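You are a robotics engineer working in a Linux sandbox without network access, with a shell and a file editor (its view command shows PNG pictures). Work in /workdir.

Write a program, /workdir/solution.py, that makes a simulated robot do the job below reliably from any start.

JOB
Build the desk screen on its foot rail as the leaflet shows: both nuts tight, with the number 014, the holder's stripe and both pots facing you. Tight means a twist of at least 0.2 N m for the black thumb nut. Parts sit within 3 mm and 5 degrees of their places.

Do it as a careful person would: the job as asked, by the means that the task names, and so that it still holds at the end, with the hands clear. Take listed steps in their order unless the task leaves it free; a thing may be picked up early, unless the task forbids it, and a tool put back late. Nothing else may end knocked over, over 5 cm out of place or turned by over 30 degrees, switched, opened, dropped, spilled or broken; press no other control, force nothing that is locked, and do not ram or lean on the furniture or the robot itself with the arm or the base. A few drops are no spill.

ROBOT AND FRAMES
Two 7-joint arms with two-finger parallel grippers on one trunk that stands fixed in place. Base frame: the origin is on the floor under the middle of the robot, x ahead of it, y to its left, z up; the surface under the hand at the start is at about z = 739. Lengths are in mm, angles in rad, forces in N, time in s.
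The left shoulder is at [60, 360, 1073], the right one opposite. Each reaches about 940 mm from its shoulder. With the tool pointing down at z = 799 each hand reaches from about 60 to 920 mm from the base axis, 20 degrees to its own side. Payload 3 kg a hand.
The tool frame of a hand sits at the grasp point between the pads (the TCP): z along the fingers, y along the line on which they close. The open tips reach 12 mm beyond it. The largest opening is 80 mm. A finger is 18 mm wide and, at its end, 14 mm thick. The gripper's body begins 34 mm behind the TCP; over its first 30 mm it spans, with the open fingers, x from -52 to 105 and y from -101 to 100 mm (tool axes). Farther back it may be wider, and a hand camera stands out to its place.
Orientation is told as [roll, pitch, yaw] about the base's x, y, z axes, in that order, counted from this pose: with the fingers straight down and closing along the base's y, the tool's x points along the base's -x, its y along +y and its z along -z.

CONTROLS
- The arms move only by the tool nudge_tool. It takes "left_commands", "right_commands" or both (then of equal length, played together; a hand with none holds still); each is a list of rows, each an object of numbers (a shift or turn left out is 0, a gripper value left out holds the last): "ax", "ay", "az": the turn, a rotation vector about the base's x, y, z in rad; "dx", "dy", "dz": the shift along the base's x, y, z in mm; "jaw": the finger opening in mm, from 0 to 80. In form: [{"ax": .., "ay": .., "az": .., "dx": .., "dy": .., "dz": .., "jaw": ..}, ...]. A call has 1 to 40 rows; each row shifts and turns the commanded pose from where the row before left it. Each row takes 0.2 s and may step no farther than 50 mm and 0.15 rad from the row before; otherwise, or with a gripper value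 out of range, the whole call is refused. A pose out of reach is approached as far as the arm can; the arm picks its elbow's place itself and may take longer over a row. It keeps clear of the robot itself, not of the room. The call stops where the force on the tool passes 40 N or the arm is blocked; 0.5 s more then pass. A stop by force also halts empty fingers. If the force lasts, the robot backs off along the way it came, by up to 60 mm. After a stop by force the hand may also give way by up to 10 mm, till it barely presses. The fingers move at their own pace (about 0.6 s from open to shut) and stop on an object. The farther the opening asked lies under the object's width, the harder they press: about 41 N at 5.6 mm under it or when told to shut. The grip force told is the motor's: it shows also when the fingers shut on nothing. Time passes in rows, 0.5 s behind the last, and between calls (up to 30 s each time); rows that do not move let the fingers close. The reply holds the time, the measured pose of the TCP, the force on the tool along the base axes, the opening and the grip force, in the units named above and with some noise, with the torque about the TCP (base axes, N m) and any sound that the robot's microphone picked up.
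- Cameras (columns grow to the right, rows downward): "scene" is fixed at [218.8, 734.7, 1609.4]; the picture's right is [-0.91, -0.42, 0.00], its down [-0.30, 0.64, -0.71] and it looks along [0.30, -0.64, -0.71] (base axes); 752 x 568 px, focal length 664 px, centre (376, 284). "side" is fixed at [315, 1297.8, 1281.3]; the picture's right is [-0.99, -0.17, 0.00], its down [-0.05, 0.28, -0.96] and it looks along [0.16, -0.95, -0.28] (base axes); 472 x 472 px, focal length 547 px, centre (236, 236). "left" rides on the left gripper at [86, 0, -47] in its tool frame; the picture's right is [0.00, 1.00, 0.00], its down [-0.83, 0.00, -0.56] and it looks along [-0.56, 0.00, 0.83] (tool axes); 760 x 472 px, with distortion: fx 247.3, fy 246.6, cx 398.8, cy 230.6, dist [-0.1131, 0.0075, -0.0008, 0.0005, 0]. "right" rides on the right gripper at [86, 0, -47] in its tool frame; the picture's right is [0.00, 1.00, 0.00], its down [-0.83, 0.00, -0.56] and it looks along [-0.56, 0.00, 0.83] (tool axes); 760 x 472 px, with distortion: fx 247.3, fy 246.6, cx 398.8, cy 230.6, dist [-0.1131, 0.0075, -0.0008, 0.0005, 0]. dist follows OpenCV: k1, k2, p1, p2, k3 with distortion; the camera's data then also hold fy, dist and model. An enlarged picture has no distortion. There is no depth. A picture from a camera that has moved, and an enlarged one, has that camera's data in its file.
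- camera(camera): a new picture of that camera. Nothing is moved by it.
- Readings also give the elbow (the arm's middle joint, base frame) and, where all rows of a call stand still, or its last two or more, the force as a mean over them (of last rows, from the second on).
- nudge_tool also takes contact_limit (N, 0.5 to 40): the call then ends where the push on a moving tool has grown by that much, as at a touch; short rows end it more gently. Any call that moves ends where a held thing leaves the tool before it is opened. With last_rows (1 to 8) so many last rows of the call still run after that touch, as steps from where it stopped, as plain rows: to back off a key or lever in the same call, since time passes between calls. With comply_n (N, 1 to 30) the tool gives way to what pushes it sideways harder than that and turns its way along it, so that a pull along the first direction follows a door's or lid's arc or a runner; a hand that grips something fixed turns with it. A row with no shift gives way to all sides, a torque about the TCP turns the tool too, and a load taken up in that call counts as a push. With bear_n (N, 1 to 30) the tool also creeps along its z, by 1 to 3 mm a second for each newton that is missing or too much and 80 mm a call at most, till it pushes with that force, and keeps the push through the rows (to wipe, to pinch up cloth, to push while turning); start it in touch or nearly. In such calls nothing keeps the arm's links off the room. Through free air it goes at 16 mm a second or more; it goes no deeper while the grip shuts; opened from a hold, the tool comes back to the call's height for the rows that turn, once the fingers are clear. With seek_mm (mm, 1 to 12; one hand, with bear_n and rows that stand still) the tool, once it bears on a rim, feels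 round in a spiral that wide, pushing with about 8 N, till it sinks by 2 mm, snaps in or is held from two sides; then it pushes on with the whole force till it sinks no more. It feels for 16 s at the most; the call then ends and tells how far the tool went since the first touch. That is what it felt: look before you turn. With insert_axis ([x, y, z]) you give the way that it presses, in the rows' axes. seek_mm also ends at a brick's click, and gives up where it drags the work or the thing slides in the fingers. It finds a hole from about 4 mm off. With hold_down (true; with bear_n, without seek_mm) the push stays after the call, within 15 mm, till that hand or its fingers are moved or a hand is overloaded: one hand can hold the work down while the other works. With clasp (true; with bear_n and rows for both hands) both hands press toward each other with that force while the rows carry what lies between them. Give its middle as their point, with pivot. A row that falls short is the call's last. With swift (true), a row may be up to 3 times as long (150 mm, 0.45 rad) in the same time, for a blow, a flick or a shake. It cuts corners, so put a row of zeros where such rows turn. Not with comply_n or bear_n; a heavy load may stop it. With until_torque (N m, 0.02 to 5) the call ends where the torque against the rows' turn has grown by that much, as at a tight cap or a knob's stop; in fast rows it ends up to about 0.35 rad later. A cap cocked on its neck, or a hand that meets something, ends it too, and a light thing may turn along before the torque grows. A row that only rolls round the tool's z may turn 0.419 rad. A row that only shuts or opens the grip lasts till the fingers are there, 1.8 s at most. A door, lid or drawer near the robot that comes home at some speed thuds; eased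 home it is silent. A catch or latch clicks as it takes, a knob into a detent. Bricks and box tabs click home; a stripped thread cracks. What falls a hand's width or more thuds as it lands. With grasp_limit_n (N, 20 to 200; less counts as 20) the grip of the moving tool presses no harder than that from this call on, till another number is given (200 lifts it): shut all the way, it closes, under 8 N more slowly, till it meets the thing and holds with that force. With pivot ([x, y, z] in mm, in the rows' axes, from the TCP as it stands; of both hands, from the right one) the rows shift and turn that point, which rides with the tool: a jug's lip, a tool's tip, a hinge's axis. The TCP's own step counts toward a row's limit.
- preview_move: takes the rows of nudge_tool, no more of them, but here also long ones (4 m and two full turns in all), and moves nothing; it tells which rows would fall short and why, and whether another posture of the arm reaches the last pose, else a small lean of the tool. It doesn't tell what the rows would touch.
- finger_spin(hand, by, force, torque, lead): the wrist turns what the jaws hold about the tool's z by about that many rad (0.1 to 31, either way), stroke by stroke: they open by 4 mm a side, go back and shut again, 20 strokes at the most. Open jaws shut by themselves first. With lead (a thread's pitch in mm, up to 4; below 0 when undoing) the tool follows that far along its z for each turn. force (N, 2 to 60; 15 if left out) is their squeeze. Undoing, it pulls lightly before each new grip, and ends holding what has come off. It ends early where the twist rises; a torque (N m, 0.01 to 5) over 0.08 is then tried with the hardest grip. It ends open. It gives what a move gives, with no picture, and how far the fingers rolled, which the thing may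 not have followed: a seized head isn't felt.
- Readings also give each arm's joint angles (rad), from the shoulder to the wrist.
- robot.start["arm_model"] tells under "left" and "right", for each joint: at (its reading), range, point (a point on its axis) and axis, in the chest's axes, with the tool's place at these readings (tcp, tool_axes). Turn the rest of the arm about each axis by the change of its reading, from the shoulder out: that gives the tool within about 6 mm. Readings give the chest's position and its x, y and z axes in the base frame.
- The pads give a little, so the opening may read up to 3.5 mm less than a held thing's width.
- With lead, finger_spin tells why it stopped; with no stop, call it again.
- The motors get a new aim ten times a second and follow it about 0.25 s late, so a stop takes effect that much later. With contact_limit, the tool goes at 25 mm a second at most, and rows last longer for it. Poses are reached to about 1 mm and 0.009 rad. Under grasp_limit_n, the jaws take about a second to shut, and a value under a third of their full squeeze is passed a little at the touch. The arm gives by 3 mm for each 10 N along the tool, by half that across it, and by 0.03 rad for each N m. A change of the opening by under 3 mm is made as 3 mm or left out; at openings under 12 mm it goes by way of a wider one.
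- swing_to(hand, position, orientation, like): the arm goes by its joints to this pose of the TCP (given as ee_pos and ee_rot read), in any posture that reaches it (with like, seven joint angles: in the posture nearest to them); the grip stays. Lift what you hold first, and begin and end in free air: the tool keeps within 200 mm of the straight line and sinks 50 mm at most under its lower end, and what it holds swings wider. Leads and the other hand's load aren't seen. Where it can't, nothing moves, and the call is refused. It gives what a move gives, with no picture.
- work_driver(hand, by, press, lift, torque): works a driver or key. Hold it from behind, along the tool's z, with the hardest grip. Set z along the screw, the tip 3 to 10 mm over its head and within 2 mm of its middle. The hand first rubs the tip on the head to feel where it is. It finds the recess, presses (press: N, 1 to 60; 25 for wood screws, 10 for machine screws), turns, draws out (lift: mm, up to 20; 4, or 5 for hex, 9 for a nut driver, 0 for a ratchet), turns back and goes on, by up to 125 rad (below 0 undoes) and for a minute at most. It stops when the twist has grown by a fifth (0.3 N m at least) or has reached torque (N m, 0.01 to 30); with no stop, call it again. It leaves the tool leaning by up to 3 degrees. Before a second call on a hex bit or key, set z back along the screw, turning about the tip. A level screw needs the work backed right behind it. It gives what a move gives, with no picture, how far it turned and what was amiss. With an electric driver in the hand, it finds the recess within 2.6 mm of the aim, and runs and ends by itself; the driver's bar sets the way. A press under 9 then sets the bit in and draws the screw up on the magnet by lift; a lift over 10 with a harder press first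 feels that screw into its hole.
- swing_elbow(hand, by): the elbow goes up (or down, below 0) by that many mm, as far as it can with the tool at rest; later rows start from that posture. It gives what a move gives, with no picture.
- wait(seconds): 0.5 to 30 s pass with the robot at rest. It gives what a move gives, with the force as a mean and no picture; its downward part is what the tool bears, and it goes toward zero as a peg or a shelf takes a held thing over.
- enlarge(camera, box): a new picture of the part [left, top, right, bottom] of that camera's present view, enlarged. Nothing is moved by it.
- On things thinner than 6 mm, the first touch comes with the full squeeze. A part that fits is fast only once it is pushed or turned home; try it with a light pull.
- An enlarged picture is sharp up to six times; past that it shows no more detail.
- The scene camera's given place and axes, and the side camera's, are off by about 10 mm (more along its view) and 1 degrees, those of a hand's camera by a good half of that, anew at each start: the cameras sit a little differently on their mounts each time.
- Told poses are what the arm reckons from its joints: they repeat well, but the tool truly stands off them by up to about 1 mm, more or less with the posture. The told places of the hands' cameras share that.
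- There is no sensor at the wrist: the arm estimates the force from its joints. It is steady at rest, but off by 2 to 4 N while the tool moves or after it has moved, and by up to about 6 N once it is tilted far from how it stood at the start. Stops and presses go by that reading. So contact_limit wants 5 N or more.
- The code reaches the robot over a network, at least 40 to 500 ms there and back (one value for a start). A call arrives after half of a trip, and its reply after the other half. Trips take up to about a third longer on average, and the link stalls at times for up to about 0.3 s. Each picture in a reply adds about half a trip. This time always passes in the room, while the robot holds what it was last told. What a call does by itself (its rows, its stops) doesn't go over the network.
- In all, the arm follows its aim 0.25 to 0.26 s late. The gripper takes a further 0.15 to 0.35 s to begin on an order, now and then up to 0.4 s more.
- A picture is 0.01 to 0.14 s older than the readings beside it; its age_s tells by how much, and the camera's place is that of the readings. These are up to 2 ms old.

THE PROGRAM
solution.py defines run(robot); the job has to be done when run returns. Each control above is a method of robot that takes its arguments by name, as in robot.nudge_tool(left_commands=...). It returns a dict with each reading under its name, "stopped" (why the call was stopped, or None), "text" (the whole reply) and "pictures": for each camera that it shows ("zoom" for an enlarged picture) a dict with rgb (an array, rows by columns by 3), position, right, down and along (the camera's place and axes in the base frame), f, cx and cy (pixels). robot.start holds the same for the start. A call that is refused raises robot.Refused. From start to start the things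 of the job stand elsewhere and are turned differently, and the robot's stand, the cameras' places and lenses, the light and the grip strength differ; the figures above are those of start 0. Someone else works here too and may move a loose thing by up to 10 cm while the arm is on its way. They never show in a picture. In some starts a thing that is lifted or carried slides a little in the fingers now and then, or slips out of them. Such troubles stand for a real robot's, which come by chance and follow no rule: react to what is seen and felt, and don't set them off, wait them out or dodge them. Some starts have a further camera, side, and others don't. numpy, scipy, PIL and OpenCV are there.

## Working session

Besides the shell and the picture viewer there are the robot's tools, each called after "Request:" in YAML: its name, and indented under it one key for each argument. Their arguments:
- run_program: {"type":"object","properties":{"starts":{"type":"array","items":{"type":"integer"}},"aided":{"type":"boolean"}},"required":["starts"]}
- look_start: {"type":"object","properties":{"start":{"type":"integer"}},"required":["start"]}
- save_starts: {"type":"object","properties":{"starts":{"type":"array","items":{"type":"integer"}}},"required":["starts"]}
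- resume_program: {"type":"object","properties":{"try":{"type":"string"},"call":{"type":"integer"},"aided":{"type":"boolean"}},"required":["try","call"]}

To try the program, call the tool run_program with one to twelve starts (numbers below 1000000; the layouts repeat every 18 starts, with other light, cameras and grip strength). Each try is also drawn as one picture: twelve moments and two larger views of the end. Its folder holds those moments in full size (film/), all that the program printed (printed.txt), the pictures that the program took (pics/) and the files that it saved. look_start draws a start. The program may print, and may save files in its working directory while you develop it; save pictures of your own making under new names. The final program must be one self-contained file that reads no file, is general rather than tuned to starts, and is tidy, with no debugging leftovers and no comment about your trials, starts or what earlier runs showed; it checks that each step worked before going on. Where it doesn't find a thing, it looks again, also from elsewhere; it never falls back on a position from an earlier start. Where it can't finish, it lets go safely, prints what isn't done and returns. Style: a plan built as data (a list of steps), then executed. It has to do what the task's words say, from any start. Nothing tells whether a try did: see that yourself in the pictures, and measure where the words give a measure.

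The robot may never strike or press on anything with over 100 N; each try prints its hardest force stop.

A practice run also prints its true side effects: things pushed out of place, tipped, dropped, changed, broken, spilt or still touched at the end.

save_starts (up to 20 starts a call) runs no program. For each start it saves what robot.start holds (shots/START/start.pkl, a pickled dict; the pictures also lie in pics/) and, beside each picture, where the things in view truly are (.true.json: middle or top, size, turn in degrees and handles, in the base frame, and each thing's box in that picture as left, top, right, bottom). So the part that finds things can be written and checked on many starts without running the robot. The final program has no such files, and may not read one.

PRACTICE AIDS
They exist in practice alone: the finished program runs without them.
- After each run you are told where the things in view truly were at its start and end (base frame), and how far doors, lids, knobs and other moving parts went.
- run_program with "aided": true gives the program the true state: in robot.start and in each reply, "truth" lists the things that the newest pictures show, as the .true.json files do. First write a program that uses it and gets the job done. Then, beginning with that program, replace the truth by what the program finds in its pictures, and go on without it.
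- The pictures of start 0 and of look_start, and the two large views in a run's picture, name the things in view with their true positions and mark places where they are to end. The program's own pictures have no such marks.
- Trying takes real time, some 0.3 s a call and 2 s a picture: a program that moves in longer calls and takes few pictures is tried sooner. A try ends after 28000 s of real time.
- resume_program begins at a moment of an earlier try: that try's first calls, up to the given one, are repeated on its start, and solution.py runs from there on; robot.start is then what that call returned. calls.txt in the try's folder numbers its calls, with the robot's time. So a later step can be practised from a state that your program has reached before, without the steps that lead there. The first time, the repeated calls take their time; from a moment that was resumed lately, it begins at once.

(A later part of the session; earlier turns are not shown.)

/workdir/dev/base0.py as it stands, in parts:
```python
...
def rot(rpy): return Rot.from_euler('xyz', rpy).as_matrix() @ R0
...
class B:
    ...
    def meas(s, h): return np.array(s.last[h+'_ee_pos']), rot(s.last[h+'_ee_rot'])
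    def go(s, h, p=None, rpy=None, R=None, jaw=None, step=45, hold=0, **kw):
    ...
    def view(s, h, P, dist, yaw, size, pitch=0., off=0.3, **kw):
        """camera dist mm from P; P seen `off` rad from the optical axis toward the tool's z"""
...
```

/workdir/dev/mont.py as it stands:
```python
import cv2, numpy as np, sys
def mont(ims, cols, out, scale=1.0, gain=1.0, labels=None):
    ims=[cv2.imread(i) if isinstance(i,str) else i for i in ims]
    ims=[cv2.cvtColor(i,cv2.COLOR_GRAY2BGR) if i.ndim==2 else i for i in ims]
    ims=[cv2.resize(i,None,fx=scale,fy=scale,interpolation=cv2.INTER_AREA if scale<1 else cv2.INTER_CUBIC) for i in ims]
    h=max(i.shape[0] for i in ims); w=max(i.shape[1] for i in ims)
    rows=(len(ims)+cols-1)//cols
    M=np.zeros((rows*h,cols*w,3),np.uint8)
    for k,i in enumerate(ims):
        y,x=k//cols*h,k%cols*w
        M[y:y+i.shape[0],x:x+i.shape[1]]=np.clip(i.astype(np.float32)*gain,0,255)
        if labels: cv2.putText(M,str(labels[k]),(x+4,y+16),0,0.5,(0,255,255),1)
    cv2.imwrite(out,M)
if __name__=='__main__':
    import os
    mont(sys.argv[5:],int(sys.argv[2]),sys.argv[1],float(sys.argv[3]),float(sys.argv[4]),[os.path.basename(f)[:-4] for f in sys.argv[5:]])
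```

```bash
cd /workdir; R=$(ls -d runs/* | tail -1); cat $R/printed.txt | cut -c1-420; python3 dev/mont.py tmp/a.png 2 1 1.6 $R/pics/*zoom.png
```

```text
a t 1.3 real 0.6 err [ 0.1  0.  -0.3] [-0.002  0.     0.   ] q [0.316, -0.117, 0.0, 2.129, 0.002, 1.127, 0.314] el [103.0, 346.0, 1396.0] F [-0.8, -2.7, 0.4]
w t 2.5 real 1.1 err [0. 0. 0.] [0. 0. 0.] q [0.316, -0.117, 0.0, 2.129, 0.0, 1.129, 0.318] el [103.0, 346.0, 1396.0] F [-0.8, -3.1, -0.1]
w t 5.3 real 2.1 err [0. 0. 0.] [0. 0. 0.] q [0.316, -0.117, 0.0, 2.129, 0.0, 1.129, 0.318] el [103.0, 346.0, 1396.0] F [-0.9, -3.0, -0.2]
x+.3 t 6.3 real 2.8 err [-0.3  0.   0. ] [0. 0. 0.] q [0.316, -0.117, 0.0, 2.129, 0.0, 1.129, 0.318] el [103.0, 346.0, 1396.0] F [-0.8, -3.0, -0.2]
x+.3 t 7.2 real 3.2 err [-0.6  0.   0. ] [0. 0. 0.] q [0.316, -0.117, 0.0, 2.129, 0.0, 1.129, 0.318] el [103.0, 346.0, 1396.0] F [-0.8, -3.1, -0.2]
x+.3 t 8.2 real 3.7 err [ 0.1  0.4 -0.1] [0. 0. 0.] q [0.314, -0.115, 0.0, 2.128, 0.0, 1.129, 0.316] el [104.2, 345.9, 1396.0] F [-2.1, -3.1, 0.2]
x+.3 t 9.3 real 4.1 err [-0.2  0.3 -0.2] [0. 0. 0.] q [0.314, -0.115, 0.0, 2.128, 0.0, 1.129, 0.316] el [102.8, 346.0, 1396.0] F [-2.0, -3.2, 0.2]
y-.3 t 10.3 real 4.6 err [ 0.3 -0.4  0.2] [0. 0. 0.] q [0.316, -0.113, 0.0, 2.124, 0.0, 1.129, 0.318] el [104.1, 346.1, 1396.2] F [-1.5, -3.1, 0.5]
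y-.3 t 11.3 real 5.0 err [0.3 0.  0.1] [0. 0. 0.] q [0.316, -0.113, 0.0, 2.124, 0.0, 1.129, 0.318] el [104.1, 346.1, 1396.2] F [-1.6, -3.2, 0.4]
y-.3 t 12.3 real 5.7 err [0.3 0.3 0.1] [0. 0. 0.] q [0.316, -0.113, 0.0, 2.124, 0.0, 1.129, 0.318] el [104.1, 346.1, 1396.2] F [-1.5, -3.2, 0.4]
yaw+.002 t 13.2 real 6.1 err [0.3 0.3 0.1] [ 0.     0.    -0.002] q [0.316, -0.113, 0.0, 2.124, 0.0, 1.129, 0.318] el [104.1, 346.1, 1396.2] F [-1.4, -3.2, 0.4]
yaw+.002 t 14.2 real 6.5 err [0.3 0.3 0.1] [ 0.     0.    -0.004] q [0.316, -0.113, 0.0, 2.124, 0.0, 1.129, 0.318] el [104.1, 346.1, 1396.2] F [-1.5, -3.2, 0.4]
yaw+.002 t 15.2 real 6.9 err [0.3 0.3 0.1] [0.    0.    0.004] q [0.314, -0.113, 0.002, 2.124, 0.0, 1.129, 0.326] el [104.1, 346.1, 1396.2] F [-1.7, -2.5, 0.1]
yaw+.002 t 16.1 real 7.3 err [0.3 0.3 0.1] [0. 0. 0.] q [0.316, -0.113, 0.002, 2.124, 0.0, 1.129, 0.325] el [104.1, 346.1, 1396.2] F [-1.8, -2.5, 0.1]
yaw-.002 t 17.1 real 7.7 err [0.3 0.3 0.1] [0.    0.    0.002] q [0.316, -0.113, 0.002, 2.124, 0.0, 1.129, 0.325] el [104.1, 346.1, 1396.2] F [-1.7, -2.5, 0.2]
yaw-.002 t 18.1 real 8.4 err [0.3 0.3 0.1] [0.    0.    0.004] q [0.316, -0.113, 0.0, 2.124, 0.0, 1.129, 0.325] el [104.1, 346.1, 1396.2] F [-1.7, -2.4, 0.3]
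yaw-.002 t 19.1 real 9.0 err [0.3 0.3 0.1] [ 0.     0.    -0.002] q [0.316, -0.113, 0.0, 2.124, 0.0, 1.129, 0.316] el [104.1, 346.1, 1396.2] F [-2.0, -2.6, 0.1]
roll+.002 t 20.2 real 9.5 err [0.3 0.3 0.1] [-0.002  0.    -0.002] q [0.316, -0.113, 0.0, 2.124, 0.0, 1.129, 0.318] el [104.1, 346.1, 1396.2] F [-1.9, -2.6, 0.0]
roll+.002 t 21.2 real 9.9 err [0.3 0.3 0.1] [-0.004  0.    -0.002] q [0.316, -0.113, 0.0, 2.124, 0.0, 1.129, 0.318] el [104.1, 346.1, 1396.2] F [-2.0, -2.7, 0.1]
roll+.002 t 22.1 real 10.4 err [0.3 0.3 0.1] [-0.006  0.    -0.002] q [0.316, -0.113, 0.0, 2.124, 0.0, 1.129, 0.318] el [104.1, 346.1, 1396.2] F [-2.0, -2.6, 0.1]
b t 23.3 real 11.1 err [-0.2  0.8 -0.1] [ 0.002 -0.003  0.002] q [0.368, -0.204, 0.073, 2.224, 0.014, 1.121, 0.436] el [73.1, 348.0, 1399.1] F [1.1, 0.0, -1.0]
horiz t 28.3 real 13.3 err [-0.1  0.4 -0.1] [ 0.0001  0.001  -0.    ] q [1.728, -0.902, -1.117, 2.819, -2.525, 1.382, 2.066] el [169.0, 571.1, 1297.1] F [-1.5, -2.3, -0.8]
b t 31.3 real 14.7 err [-0.4  0.3  0.1] [-0.006  0.004 -0.005] q [2.058, -1.072, -1.187, 2.138, -0.946, 1.587, 1.155] el [251.0, 556.0, 1252.0] F [-1.3, -1.3, -1.6]
roll t 33.2 real 15.5 err [0.2 0.  0.3] [-0.004  0.002  0.002] q [2.466, -0.658, -1.496, 1.895, -0.96, 1.998, 1.124] el [258.9, 412.9, 1326.9] F [0.3, -1.6, -0.1]
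roll t 36.1 real 16.8 err [-0.2  0.1 -0.1] [ 0.    -0.002  0.002] q [1.826, -1.471, -1.251, 2.381, -0.939, 1.093, 1.045] el [215.1, 641.8, 1130.0] F [-1.5, -1.3, -3.1]
b t 37.9 real 17.9 err [ 0.2  0.4 -0.3] [ 0.002  0.005 -0.   ] q [2.026, -0.993, -1.199, 2.142, -0.894, 1.538, 1.124] el [238.2, 548.9, 1271.2] F [-1.2, -1.8, -0.2]
{'stopped': None, 'text': 'left hand would fall short: row 2, 3 (row 2: the arm is stretched; short by 121.0 mm and 0.0 rad; no clear posture reaches the last pose from here)', 'left hand would fall short': 'row 2, 3 (row 2: the arm is stretched; short by 121.0 mm and 0.0 rad; no clear posture reaches the last pose from here)', 'pictures': {}}
left hand would fall short: row 2 (row 2: joint 2, 7 at its end (1 is at the shoulder); short by 2.0 mm and 1.449 rad; another posture of the arm reaches the last pose)
left hand would fall short: row 1 (row 1: the arm would meet the other arm; short by 25.0 mm and 0.0 rad; no clear posture reaches the last pose from here; it does with the tool turned by [-0.262, 0.0, 0.0] rad about the base axes)
t: 41.9
left_ee_pos: [449.8, 400.0, 1149.9]
left_ee_rot: [0.0, -0.003, 1.002]
left_ft_force: [0.0, -2.8, 0.3]
left_torque: [0.38, -0.2, 0.1]
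left_gripper_width: 80.0
left_grip_force: 0.1
left_joint angles: [0.782, -0.724, -0.693, 2.365, -0.449, 1.391, 1.312]
left_elbow: [-18.0, 511.0, 1352.0]
right_
swing t 41.9 real 20.2 err [-50.2 250.   49.9] [ 0.0015 -0.0027  1.002 ] q [0.782, -0.724, -0.693, 2.365, -0.449, 1.391, 1.312] el [-18.0, 511.0, 1352.0] F [0.0, -2.8, 0.3]
after t 42.9 real 20.8 err [-0.4  0.   0.2] [ 0.0025 -0.0016  0.002 ] q [0.796, -0.691, -0.71, 2.34, -0.44, 1.381, 1.3] el [-8.8, 507.0, 1355.9] F [-1.2, -1.9, -1.5]
b t 45.3 real 21.7 err [0.1 0.1 0. ] [ 0.002  0.002 -0.002] q [1.292, -0.407, -0.853, 2.265, -0.33, 1.175, 0.611] el [99.0, 448.8, 1385.2] F [-0.4, -0.5, 1.3]
r t 50.6 real 24.1 err [-0.1 -0.4  0.5] [ 0.004  -0.0037  0.0038] q [0.374, -0.26, -0.173, 2.419, 1.023, 1.051, -1.95] el [63.3, -374.0, 1399.1] F [2.1, 0.2, -2.8]
pic t 50.6 real 25.3 err [-0.2  0.2  0.2] [0.    0.002 0.   ] q [1.29, -0.408, -0.852, 2.267, -0.33, 1.173, 0.613] el [99.0, 449.9, 1385.1] F [-0.8, -1.9, 0.2]
pic t 50.6 real 26.7 err [-0.2  0.2  0.2] [0.    0.002 0.   ] q [1.29, -0.408, -0.852, 2.267, -0.33, 1.173, 0.613] el [99.0, 449.9, 1385.1] F [-0.8, -1.9, 0.2]
b t 54.6 real 28.1 err [ 0.1 -0.1  0.5] [ 0.003 -0.002 -0.003] q [1.602, -0.625, -1.075, 2.246, -0.571, 1.278, -0.77] el [136.9, 510.0, 1352.2] F [-1.4, -1.8, -0.1]
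pic t 54.6 real 29.1 err [ 0.1 -0.1  0.5] [ 0.003 -0.002 -0.003] q [1.602, -0.625, -1.075, 2.246, -0.571, 1.278, -0.77] el [136.9, 510.0, 1352.2] F [-1.4, -1.8, -0.1]
pic t 54.6 real 29.9 err [ 0.1 -0.1  0.5] [ 0.003 -0.002 -0.003] q [1.602, -0.625, -1.075, 2.246, -0.571, 1.278, -0.77] el [136.9, 510.0, 1352.2] F [-1.4, -1.8, -0.1]
b t 61.9 real 32.6 err [ 0.2 -1.   0.1] [ 0.004 -0.    -0.001] q [0.984, -0.314, -0.585, 2.276, -0.192, 1.138, 2.073] el [80.0, 412.1, 1395.1] F [-1.4, -1.9, -0.7]
pic t 61.9 real 33.8 err [ 0.2 -1.   0.1] [ 0.004 -0.    -0.001] q [0.984, -0.314, -0.585, 2.276, -0.192, 1.138, 2.073] el [80.0, 412.1, 1395.1] F [-1.4, -1.9, -0.7]
pic3 t 61.9 real 37.1 err [ 0.2 -1.   0.1] [ 0.004 -0.    -0.001] q [0.984, -0.314, -0.585, 2.276, -0.192, 1.138, 2.073] el [80.0, 412.1, 1395.1] F [-1.4, -1.9, -0.7]
```

View /workdir/tmp/a.png

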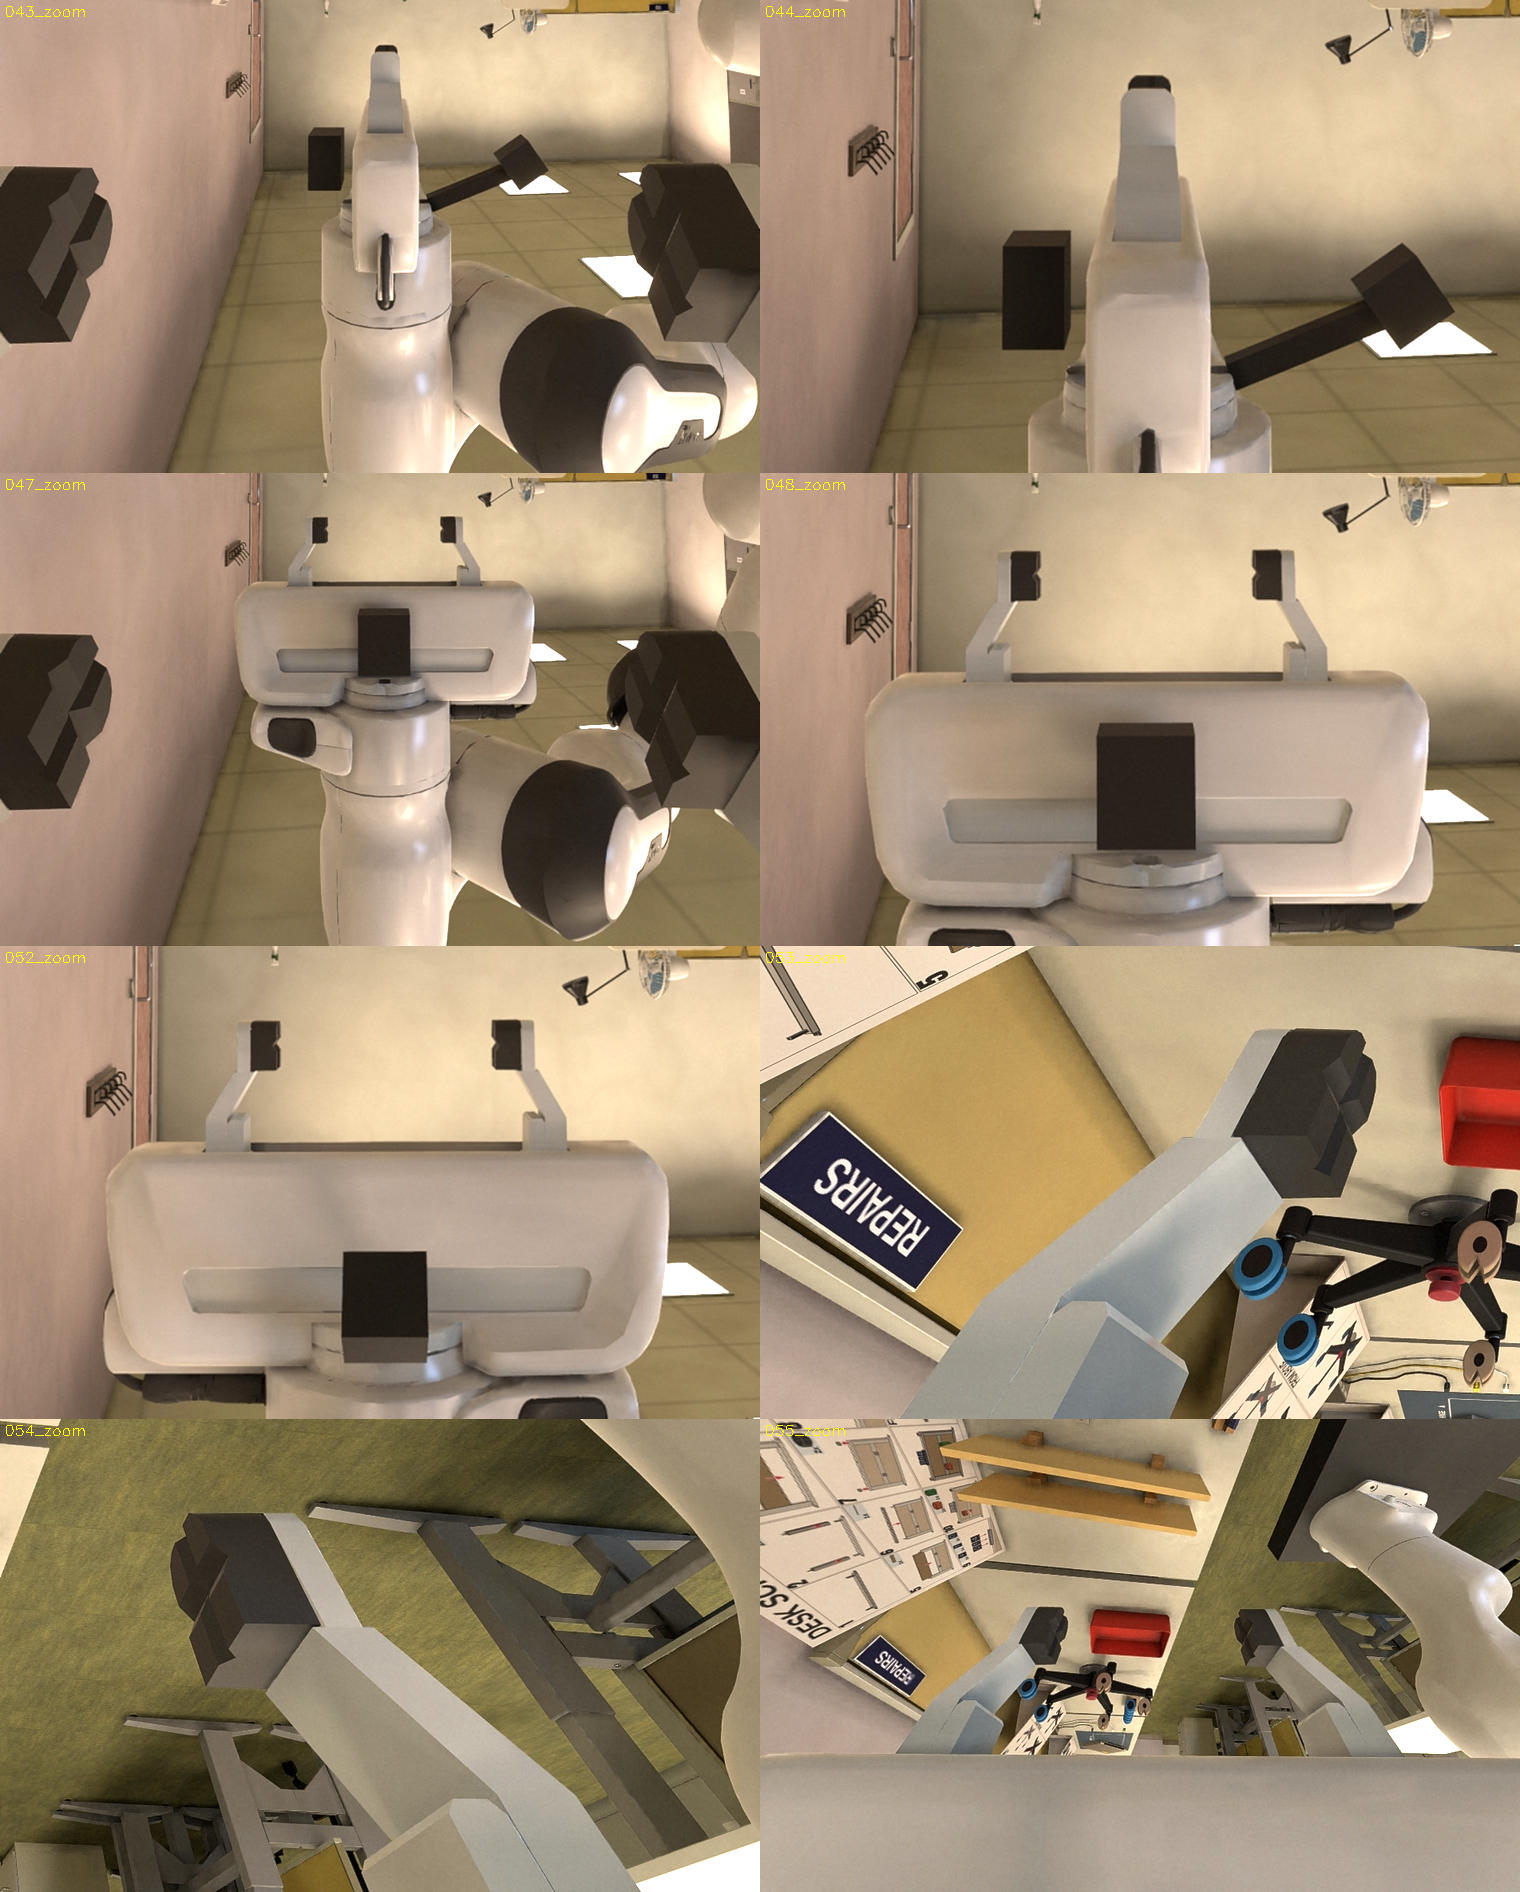

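```bash
cd /workdir
cat dev/base0.py > solution.py; cat >> solution.py <<'EOF'
def both(b, L, Rr):
    rows={}
    tg={'left':L,'right':Rr}; n=1; D={}
    for h,(x,y,z,yaw) in tg.items():
        p=np.array([x,y,z],float); R=rot([0,0,yaw])
        w=Rot.from_matrix(R@b.R[h].T).as_rotvec(); d=p-b.p[h]; D[h]=np.r_[d,w]
        n=max(n,int(np.ceil(max(np.linalg.norm(d)/48,np.linalg.norm(w)/0.145)))); b.p[h],b.R[h]=p,R
    b.last=b.r.nudge_tool(**{h+'_commands':[dict(zip(('dx','dy','dz','ax','ay','az'),map(float,D[h]/n)))]*n for h in D})
    if b.last['stopped']: print(b.last['stopped'])
    for h in D:
        e=np.linalg.norm(b.meas(h)[0]-b.p[h])
        if e>3: print('short',h,e)
def run(robot):
    b=B(robot); z=1160; q=np.pi/2
    both(b,(*b.p['left'][:2],z,0),(*b.p['right'][:2],z,0))
    for i,(L,Rr) in enumerate([((400,60,z,0),(400,-480,z,0)),((400,270,z,0),(400,-270,z,0)),((400,480,z,0),(400,-60,z,0)),
                 ((600,500,z,-q),(600,-30,z,q)),((620,260,z,-q),(620,-260,z,q)),((600,30,z,-q),(600,-500,z,q))]):
        both(b,L,Rr)
        for h in ('left','right'):
            robot.enlarge(camera=h,box=[200,40,600,290])
        if i==1:
            for h in ('left','right'):
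                robot.enlarge(camera=h,box=[140,290,360,427]);robot.enlarge(camera=h,box=[437,290,657,427])
EOF
```

```text
(no output)
```

Request:
run_program:
  starts: [0,1,2,3]

```text
start 0: the program ran to its end; ended at 22 s after 23 calls; force stops 0; side effects: none; picture: runs/007_start0/film.png
truly, at the start (base frame, mm): grooved post middle [614.0, -480.0, 871.0], turned 180.0 degrees; grooved post middle [644.0, -410.0, 871.0], turned 63.0 degrees; cloth panel middle [607.0, 304.0, 798.0], turned 0.0 degrees; cloth panel middle [607.0, 229.0, 798.0], turned 0.0 degrees; pocket rail middle [448.0, -55.0, 755.0], turned -101.0 degrees; green pen cup middle [424.0, -415.0, 779.0], turned 70.0 degrees; orange clip caddy middle [717.0, -234.0, 759.0], turned -57.0 degrees; top rail middle [394.0, -66.0, 747.0], turned -101.0 degrees; blue number holder middle [487.0, -142.0, 752.0], turned -76.0 degrees; figure zero tile middle [349.0, 71.0, 771.0], turned -104.0 degrees; figure one tile middle [334.0, 9.0, 771.0], turned -104.0 degrees; figure four tile middle [366.0, 138.0, 771.0], turned -104.0 degrees; black thumb nut middle [456.0, -264.0, 748.0], turned -9.0 degrees; black thumb nut middle [606.0, -591.0, 748.0], turned 126.0 degrees; post board middle [534.0, -477.0, 755.0], turned -102.0 degrees; holder rest middle [309.0, -172.0, 761.0], turned -102.0 degrees
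truly, at the end (base frame, mm): grooved post middle [614.0, -480.0, 871.0], turned 180.0 degrees; grooved post middle [644.0, -410.0, 871.0], turned 63.0 degrees; cloth panel middle [607.0, 304.0, 798.0], turned 0.0 degrees; cloth panel middle [607.0, 229.0, 798.0], turned 0.0 degrees; pocket rail middle [448.0, -55.0, 755.0], turned -101.0 degrees; green pen cup middle [424.0, -415.0, 779.0], turned 70.0 degrees; orange clip caddy middle [717.0, -234.0, 759.0], turned -57.0 degrees; top rail middle [394.0, -66.0, 747.0], turned -101.0 degrees; blue number holder middle [487.0, -142.0, 752.0], turned -76.0 degrees; figure zero tile middle [349.0, 71.0, 771.0], turned -104.0 degrees; figure one tile middle [334.0, 9.0, 771.0], turned -104.0 degrees; figure four tile middle [366.0, 138.0, 771.0], turned -104.0 degrees; black thumb nut middle [456.0, -264.0, 748.0], turned -9.0 degrees; black thumb nut middle [606.0, -591.0, 748.0], turned 126.0 degrees; post board middle [534.0, -477.0, 755.0], turned -102.0 degrees

start 1: the program ran to its end; ended at 18 s after 23 calls; force stops 0; side effects: none; picture: runs/007_start1/film.png
truly, at the start (base frame, mm): grooved post middle [591.0, -45.0, 868.0], turned -119.0 degrees; grooved post middle [750.0, -389.0, 881.0], turned 3.0 degrees; cloth panel middle [687.0, 422.0, 799.0], turned 3.0 degrees; cloth panel middle [690.0, 351.0, 799.0], turned 3.0 degrees; pocket rail middle [540.0, 20.0, 758.0], turned -100.0 degrees; green pen cup middle [354.0, -418.0, 781.0], turned -63.0 degrees; orange clip caddy middle [522.0, -466.0, 762.0], turned 128.0 degrees; top rail middle [491.0, 59.0, 750.0], turned -96.0 degrees; blue number holder middle [598.0, 58.0, 756.0], turned -94.0 degrees; figure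 zero tile middle [431.0, 194.0, 773.0], turned -104.0 degrees; figure one tile middle [417.0, 135.0, 773.0], turned -104.0 degrees; figure four tile middle [447.0, 258.0, 773.0], turned -104.0 degrees; black thumb nut middle [483.0, -224.0, 751.0], turned 74.0 degrees; black thumb nut middle [360.0, -253.0, 751.0], turned 64.0 degrees; tile stand middle [431.0, 194.0, 750.0], turned -104.0 degrees; post board middle [721.0, -391.0, 758.0], turned -78.0 degrees
truly, at the end (base frame, mm): grooved post middle [591.0, -45.0, 868.0], turned -119.0 degrees; grooved post middle [750.0, -389.0, 881.0], turned 3.0 degrees; cloth panel middle [687.0, 422.0, 799.0], turned 3.0 degrees; cloth panel middle [690.0, 351.0, 799.0], turned 3.0 degrees; pocket rail middle [540.0, 20.0, 758.0], turned -100.0 degrees; green pen cup middle [354.0, -418.0, 781.0], turned -63.0 degrees; orange clip caddy middle [522.0, -466.0, 762.0], turned 128.0 degrees; top rail middle [491.0, 59.0, 750.0], turned -96.0 degrees; blue number holder middle [598.0, 58.0, 756.0], turned -94.0 degrees; figure zero tile middle [431.0, 194.0, 773.0], turned -104.0 degrees; figure one tile middle [417.0, 135.0, 773.0], turned -104.0 degrees; figure four tile middle [447.0, 258.0, 773.0], turned -104.0 degrees; black thumb nut middle [483.0, -224.0, 751.0], turned 74.0 degrees; black thumb nut middle [360.0, -253.0, 751.0], turned 64.0 degrees; post board middle [721.0, -391.0, 758.0], turned -78.0 degrees

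start 2: the program ran to its end; ended at 22 s after 23 calls; force stops 0; side effects: none; picture: runs/007_start2/film.png
truly, at the start (base frame, mm): grooved post middle [568.0, -117.0, 854.0], turned -146.0 degrees; grooved post middle [614.0, -224.0, 751.0], turned -66.0 degrees; cloth panel middle [513.0, 416.0, 791.0], turned 28.0 degrees; cloth panel middle [544.0, 359.0, 791.0], turned 28.0 degrees; pocket rail middle [498.0, 16.0, 753.0], turned -80.0 degrees; green pen cup middle [708.0, -36.0, 774.0], turned 167.0 degrees; orange clip caddy middle [622.0, -397.0, 757.0], turned 65.0 degrees; top rail middle [442.0, 24.0, 746.0], turned -81.0 degrees; blue number holder middle [555.0, 72.0, 751.0], turned -96.0 degrees; figure zero tile middle [351.0, 146.0, 767.0], turned -72.0 degrees; figure one tile middle [368.0, 93.0, 767.0], turned -72.0 degrees; figure four tile middle [333.0, 203.0, 767.0], turned -72.0 degrees; black thumb nut middle [499.0, -259.0, 747.0], turned -103.0 degrees; black thumb nut middle [507.0, -366.0, 747.0], turned -88.0 degrees; tile stand middle [351.0, 146.0, 747.0], turned -72.0 degrees; post board middle [789.0, -184.0, 753.0], turned -57.0 degrees
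truly, at the end (base frame, mm): grooved post middle [568.0, -117.0, 854.0], turned -146.0 degrees; grooved post middle [614.0, -224.0, 751.0], turned -66.0 degrees; cloth panel middle [513.0, 416.0, 791.0], turned 28.0 degrees; cloth panel middle [544.0, 359.0, 791.0], turned 28.0 degrees; pocket rail middle [498.0, 16.0, 753.0], turned -80.0 degrees; green pen cup middle [708.0, -36.0, 774.0], turned 167.0 degrees; orange clip caddy middle [622.0, -397.0, 757.0], turned 65.0 degrees; top rail middle [442.0, 24.0, 746.0], turned -81.0 degrees; blue number holder middle [555.0, 72.0, 751.0], turned -96.0 degrees; figure zero tile middle [351.0, 146.0, 767.0], turned -72.0 degrees; figure one tile middle [368.0, 93.0, 767.0], turned -72.0 degrees; figure four tile middle [333.0, 203.0, 767.0], turned -72.0 degrees; black thumb nut middle [499.0, -259.0, 747.0], turned -103.0 degrees; black thumb nut middle [507.0, -366.0, 747.0], turned -88.0 degrees

start 3: the program ran to its end; ended at 19 s after 23 calls; force stops 0; side effects: none; picture: runs/007_start3/film.png
truly, at the start (base frame, mm): grooved post middle [668.0, -6.0, 778.0], turned 10.0 degrees; grooved post middle [744.0, 39.0, 869.0], turned 127.0 degrees; cloth panel middle [534.0, 555.0, 795.0], turned 24.0 degrees; cloth panel middle [564.0, 486.0, 795.0], turned 24.0 degrees; pocket rail middle [564.0, 150.0, 752.0], turned -78.0 degrees; green pen cup middle [608.0, -213.0, 776.0], turned 27.0 degrees; orange clip caddy middle [494.0, -161.0, 756.0], turned 75.0 degrees; top rail middle [493.0, 147.0, 743.0], turned -80.0 degrees; blue number holder middle [637.0, 13.0, 749.0], turned 115.0 degrees; figure zero tile middle [414.0, 233.0, 768.0], turned -81.0 degrees; figure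 one tile middle [424.0, 169.0, 768.0], turned -81.0 degrees; figure four tile middle [403.0, 302.0, 768.0], turned -81.0 degrees; black thumb nut middle [613.0, -331.0, 744.0], turned 167.0 degrees; black thumb nut middle [641.0, -132.0, 744.0], turned -31.0 degrees; tile stand middle [414.0, 233.0, 744.0], turned -81.0 degrees; holder rest middle [455.0, 8.0, 744.0], turned -80.0 degrees
truly, at the end (base frame, mm): grooved post middle [668.0, -6.0, 778.0], turned 10.0 degrees; grooved post middle [744.0, 39.0, 869.0], turned 127.0 degrees; cloth panel middle [534.0, 555.0, 795.0], turned 24.0 degrees; cloth panel middle [564.0, 486.0, 795.0], turned 24.0 degrees; pocket rail middle [564.0, 150.0, 752.0], turned -78.0 degrees; green pen cup middle [608.0, -213.0, 776.0], turned 27.0 degrees; orange clip caddy middle [494.0, -161.0, 756.0], turned 75.0 degrees; top rail middle [493.0, 147.0, 743.0], turned -80.0 degrees; blue number holder middle [637.0, 13.0, 749.0], turned 115.0 degrees; figure zero tile middle [414.0, 233.0, 768.0], turned -81.0 degrees; figure one tile middle [424.0, 169.0, 768.0], turned -81.0 degrees; figure four tile middle [403.0, 302.0, 768.0], turned -81.0 degrees; black thumb nut middle [613.0, -331.0, 744.0], turned 167.0 degrees; black thumb nut middle [641.0, -132.0, 744.0], turned -31.0 degrees; holder rest middle [455.0, 8.0, 744.0], turned -80.0 degrees
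short right 3.0232432915661565
```

```bash
cd /workdir; ls runs; R=$(ls -d runs/*start3 | tail -1); python3 dev/mont.py tmp/a.png 3 0.66 1.6 $R/pics/*zoom.png
```

```text
002_start6
004_start6
005_start4
006_start4
007_start0
007_start1
007_start2
007_start3
```

View /workdir/tmp/a.png

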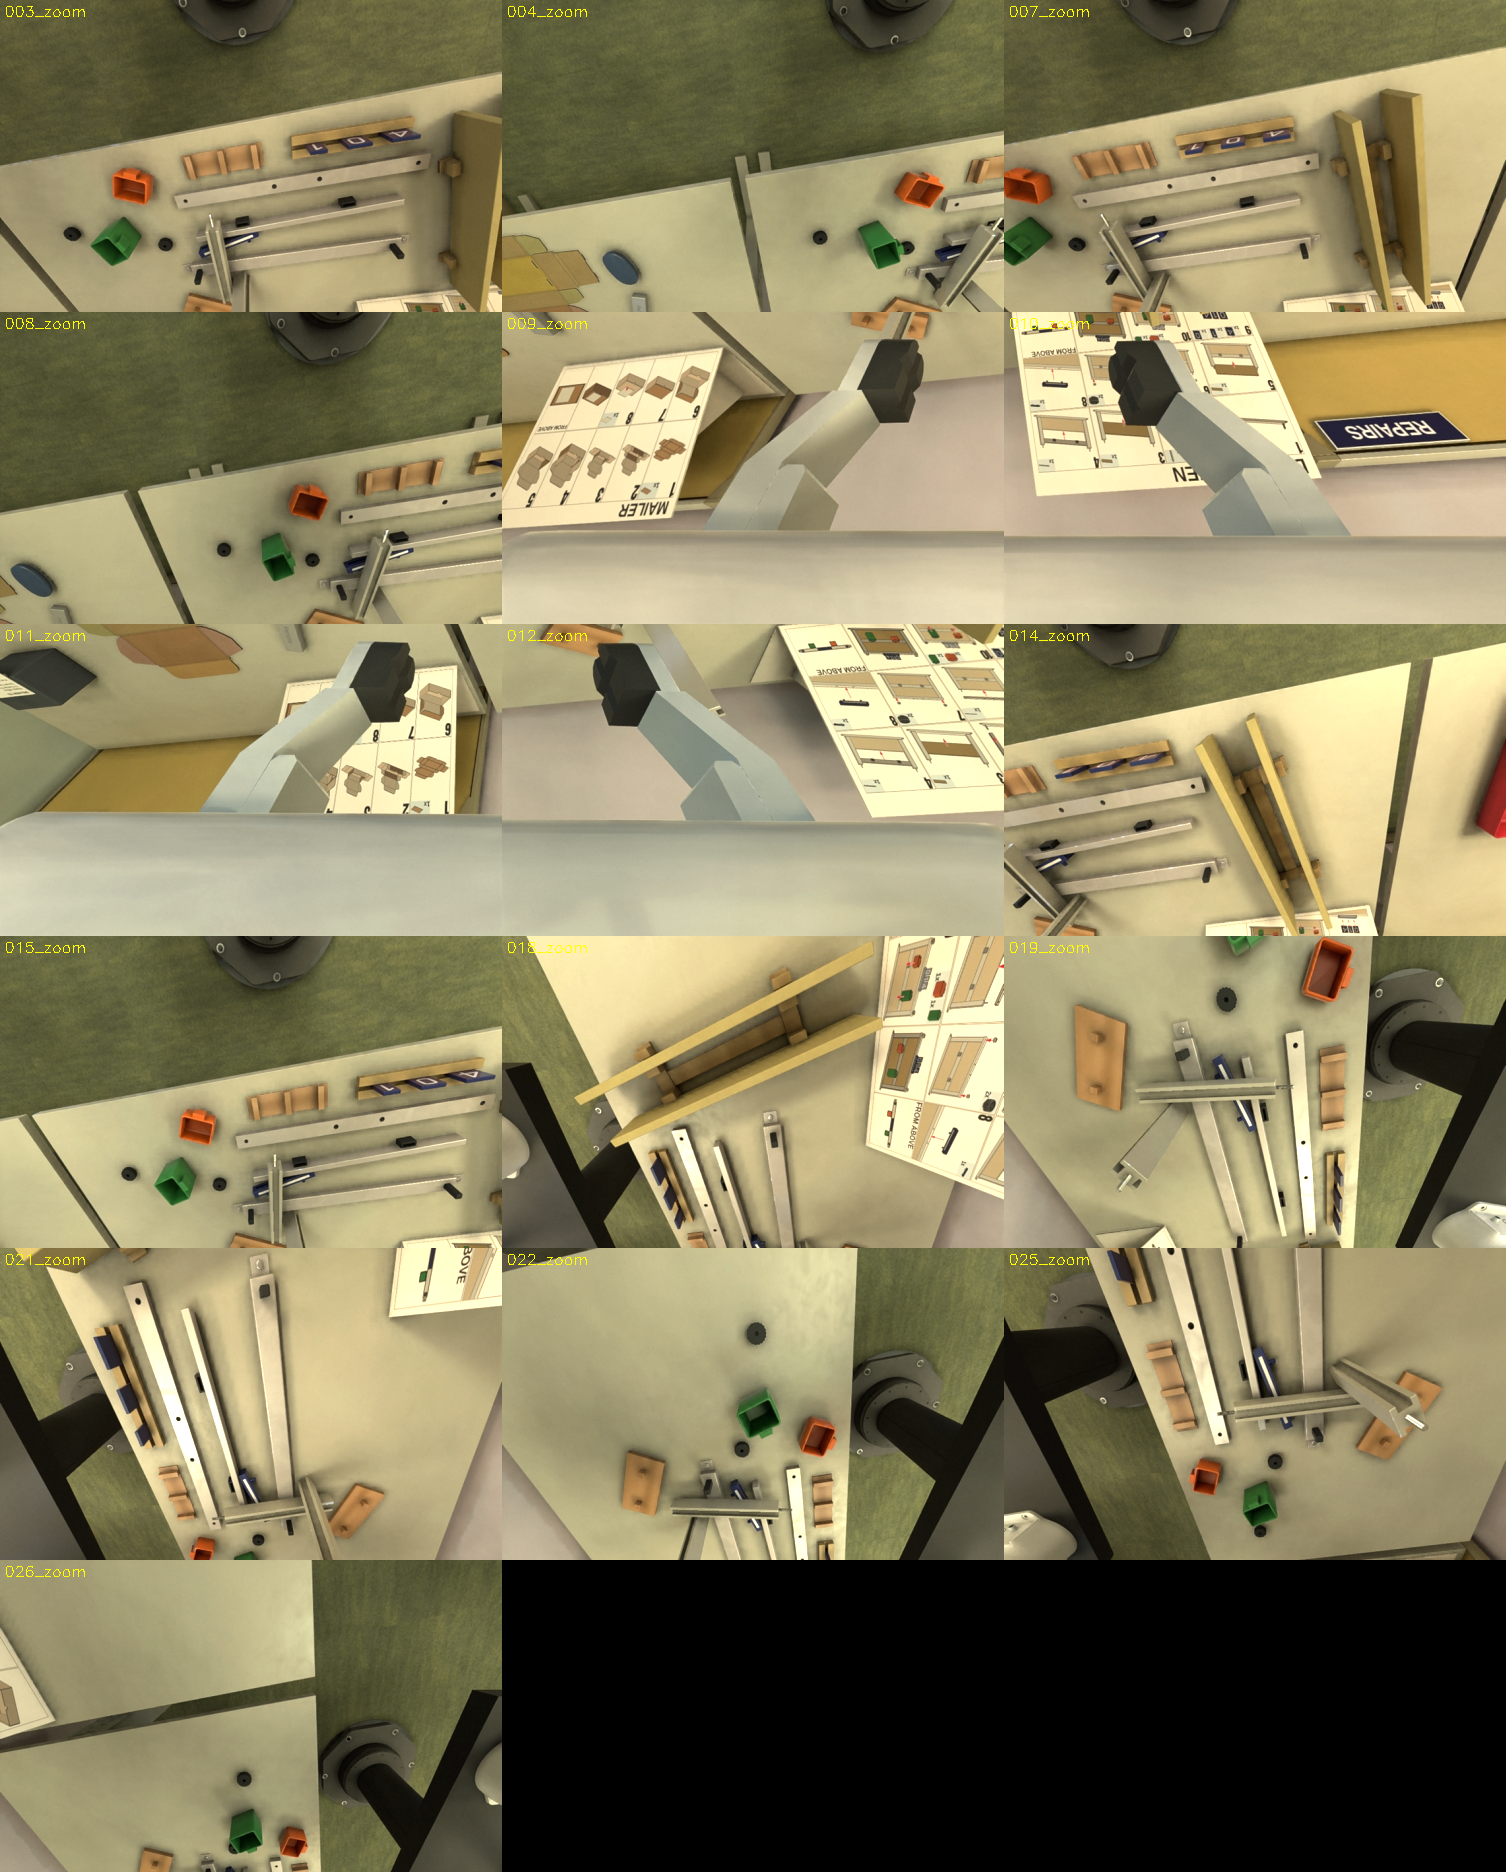

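```bash
cd /workdir
cp solution.py dev/survey_collect.py
cat dev/base0.py > solution.py; cat >> solution.py <<'EOF'
def run(robot):
    b = B(robot)
    b.go('right',[450,-400,1200])
    b.go('left',[420,560,1000],[0,0.5,0])
    for h in ('left','right'):
        if h=='right': b.go('right',[600,-250,1150],[0,0.5,0])
        for jaw,box1,box2 in ((80,[140,290,360,427],[437,290,657,427]),(50,[200,290,420,427],[380,290,600,427]),(20,[230,290,450,427],[350,290,570,427])):
            b.go(h,jaw=jaw,hold=5); print(h,b.last[h+'_gripper_width'])
            robot.enlarge(camera=h,box=box1);robot.enlarge(camera=h,box=box2)
        b.go(h,jaw=80,hold=3)
    def V(h,P,size,L,dist=230):
        for yaw,off,pitch in L:
            b.view(h,P,dist,yaw,size,pitch=pitch,off=off)
    b.go('right',[600,-250,1150],[0,0,0])
    V('right',[587,-538,970],110,[(0,0.1,0),(1.3,0.0,0),(0.0,0.6,0.2)],200)
    b.go('right',b.p['right']*[1,1,0]+[0,0,1150]); b.go('right',[620,-250,1100],[0,0,0])
    V('right',[555,-245,770],130,[(0,0.1,0),(0,0.6,0.1),(-1.3,0.1,0)])
    V('right',[735,-252,755],90,[(-1.0,0.1,0),(0,0.3,0)],200)
    V('right',[785,-410,765],130,[(0,0.3,0),(-0.7,0.0,0),(-0.7,0.6,0)])
    b.go('right',[620,-250,1100],[0,0,0])
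    V('right',[480,-125,765],110,[(0,0.0,0),(0,0.6,0.0),(-1.3,0.1,0)])
    V('right',[325,-150,765],200,[(0,0.6,0),(0,0.0,0),(-1.4,0.2,0)])
    V('right',[375,-290,760],110,[(-1.0,0.2,0),(0,0.5,0)])
    b.go('right',b.p['right']*[1,1,0]+[0,0,1150]); b.go('right',[316,-464,1150],[0,0,0])
    V('right',[316,-464,790],170,[(-0.8,0.0,0),(-0.8,0.6,0),(-1.8,0.2,0)],330)
    b.go('right',[450,-400,1200],[0,0,0])
    b.go('left',[450,200,1100],[0,0,0])
    V('left',[600,160,770],130,[(0,0.1,0),(0,0.6,0.1),(1.0,0.1,0)],260)
    V('left',[357,83,776],240,[(0,0.0,0),(0,0.6,0),(-1.5,0.2,0)],250)
    V('left',[420,100,760],110,[(-1.5,0.2,0),(0,0.5,0)])
    b.go('left',[450,200,1100],[0,0,0])
    V('left',[410,290,810],220,[(0,0.1,0),(-1.5,0.1,0)],270)
    V('left',[520,0,750],650,[(0,0.5,0)],400)
EOF
```

```text
(no output)
```

Request:
run_program:
  starts: [4]

```text
start 4: the program ran to its end; ended at 139 s after 98 calls; force stops 0; side effects: none; picture: runs/008_start4/film.png
truly, at the start (base frame, mm): grooved post middle [442.0, -432.0, 870.0], turned 161.0 degrees; grooved post middle [587.0, -538.0, 870.0], turned -87.0 degrees; cloth panel middle [612.0, 294.0, 802.0], turned -10.0 degrees; cloth panel middle [600.0, 225.0, 802.0], turned -10.0 degrees; pocket rail middle [515.0, -35.0, 761.0], turned -107.0 degrees; green pen cup middle [316.0, -464.0, 783.0], turned -46.0 degrees; orange clip caddy middle [785.0, -410.0, 765.0], turned -131.0 degrees; top rail middle [397.0, -99.0, 753.0], turned -97.0 degrees; blue number holder middle [325.0, -150.0, 764.0], turned -99.0 degrees; figure zero tile middle [357.0, 83.0, 776.0], turned -104.0 degrees; figure one tile middle [342.0, 25.0, 776.0], turned -104.0 degrees; figure four tile middle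 [372.0, 147.0, 776.0], turned -104.0 degrees; black thumb nut middle [678.0, -340.0, 754.0], turned -63.0 degrees; black thumb nut middle [735.0, -252.0, 754.0], turned -68.0 degrees; post board middle [591.0, -439.0, 761.0], turned -97.0 degrees; tile stand middle [357.0, 83.0, 753.0], turned -104.0 degrees
truly, at the end (base frame, mm): grooved post middle [442.0, -432.0, 870.0], turned 161.0 degrees; grooved post middle [587.0, -538.0, 870.0], turned -87.0 degrees; cloth panel middle [612.0, 294.0, 802.0], turned -10.0 degrees; cloth panel middle [600.0, 225.0, 802.0], turned -10.0 degrees; pocket rail middle [515.0, -35.0, 761.0], turned -107.0 degrees; green pen cup middle [316.0, -464.0, 783.0], turned -46.0 degrees; orange clip caddy middle [785.0, -410.0, 765.0], turned -131.0 degrees; top rail middle [397.0, -99.0, 753.0], turned -97.0 degrees; blue number holder middle [325.0, -150.0, 764.0], turned -99.0 degrees; figure zero tile middle [357.0, 83.0, 776.0], turned -104.0 degrees; figure one tile middle [342.0, 25.0, 776.0], turned -104.0 degrees; figure four tile middle [372.0, 147.0, 776.0], turned -104.0 degrees; black thumb nut middle [678.0, -340.0, 754.0], turned -63.0 degrees; black thumb nut middle [735.0, -252.0, 754.0], turned -68.0 degrees; tile stand middle [357.0, 83.0, 753.0], turned -104.0 degrees; panel stand middle [606.0, 259.0, 762.0], turned -100.0 degrees
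left 80.0
left 50.0
left 20.0
right 80.0
right 50.0
right 20.0
```

```bash
cd /workdir; R=$(ls -d runs/* | tail -1); echo $R; cat $R/printed.txt; ls $R/pics/*zoom.png | wc -l; F=($R/pics/*zoom.png); echo ${F[@]##*/}; cat ${F[0]%png}json; python3 - <<EOF
import cv2,numpy as np
im=cv2.imread("${F[0]}")
c=cv2.resize(np.clip(255*(im/255.)**0.6*1.2,0,255).astype(np.uint8)[20:350,290:690],None,fx=3,fy=3,interpolation=cv2.INTER_CUBIC)
for x in range(300,690,20):
    cv2.line(c,((x-290)*3+1,0),((x-290)*3+1,8),(0,0,255)); cv2.putText(c,str(x),((x-290)*3-12,20),0,0.4,(0,0,255))
for y in range(40,350,20):
    cv2.line(c,(0,(y-20)*3+1),(8,(y-20)*3+1),(0,0,255)); cv2.putText(c,str(y),(10,(y-20)*3+5),0,0.4,(0,0,255))
cv2.imwrite('tmp/a.png',c)
EOF
```

```text
runs/008_start4
left 80.0
left 50.0
left 20.0
right 80.0
right 50.0
right 20.0
45
005_zoom.png 006_zoom.png 008_zoom.png 009_zoom.png 012_zoom.png 013_zoom.png 018_zoom.png 019_zoom.png 022_zoom.png 023_zoom.png 025_zoom.png 026_zoom.png 031_zoom.png 034_zoom.png 036_zoom.png 041_zoom.png 043_zoom.png 046_zoom.png 048_zoom.png 050_zoom.png 053_zoom.png 055_zoom.png 058_zoom.png 062_zoom.png 064_zoom.png 067_zoom.png 069_zoom.png 072_zoom.png 074_zoom.png 077_zoom.png 079_zoom.png 084_zoom.png 087_zoom.png 089_zoom.png 094_zoom.png 097_zoom.png 099_zoom.png 101_zoom.png 104_zoom.png 106_zoom.png 109_zoom.png 111_zoom.png 115_zoom.png 117_zoom.png 119_zoom.png
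{"position": [368.6, 560.6, 1083.9], "right": [-0.0001, 1.0, -0.0004], "down": [0.9953, 0.0002, 0.0977], "along": [0.0977, -0.0003, -0.9953], "f": 500.2, "cx": 809.2, "cy": -121.8, "age_s": 0.03}
```

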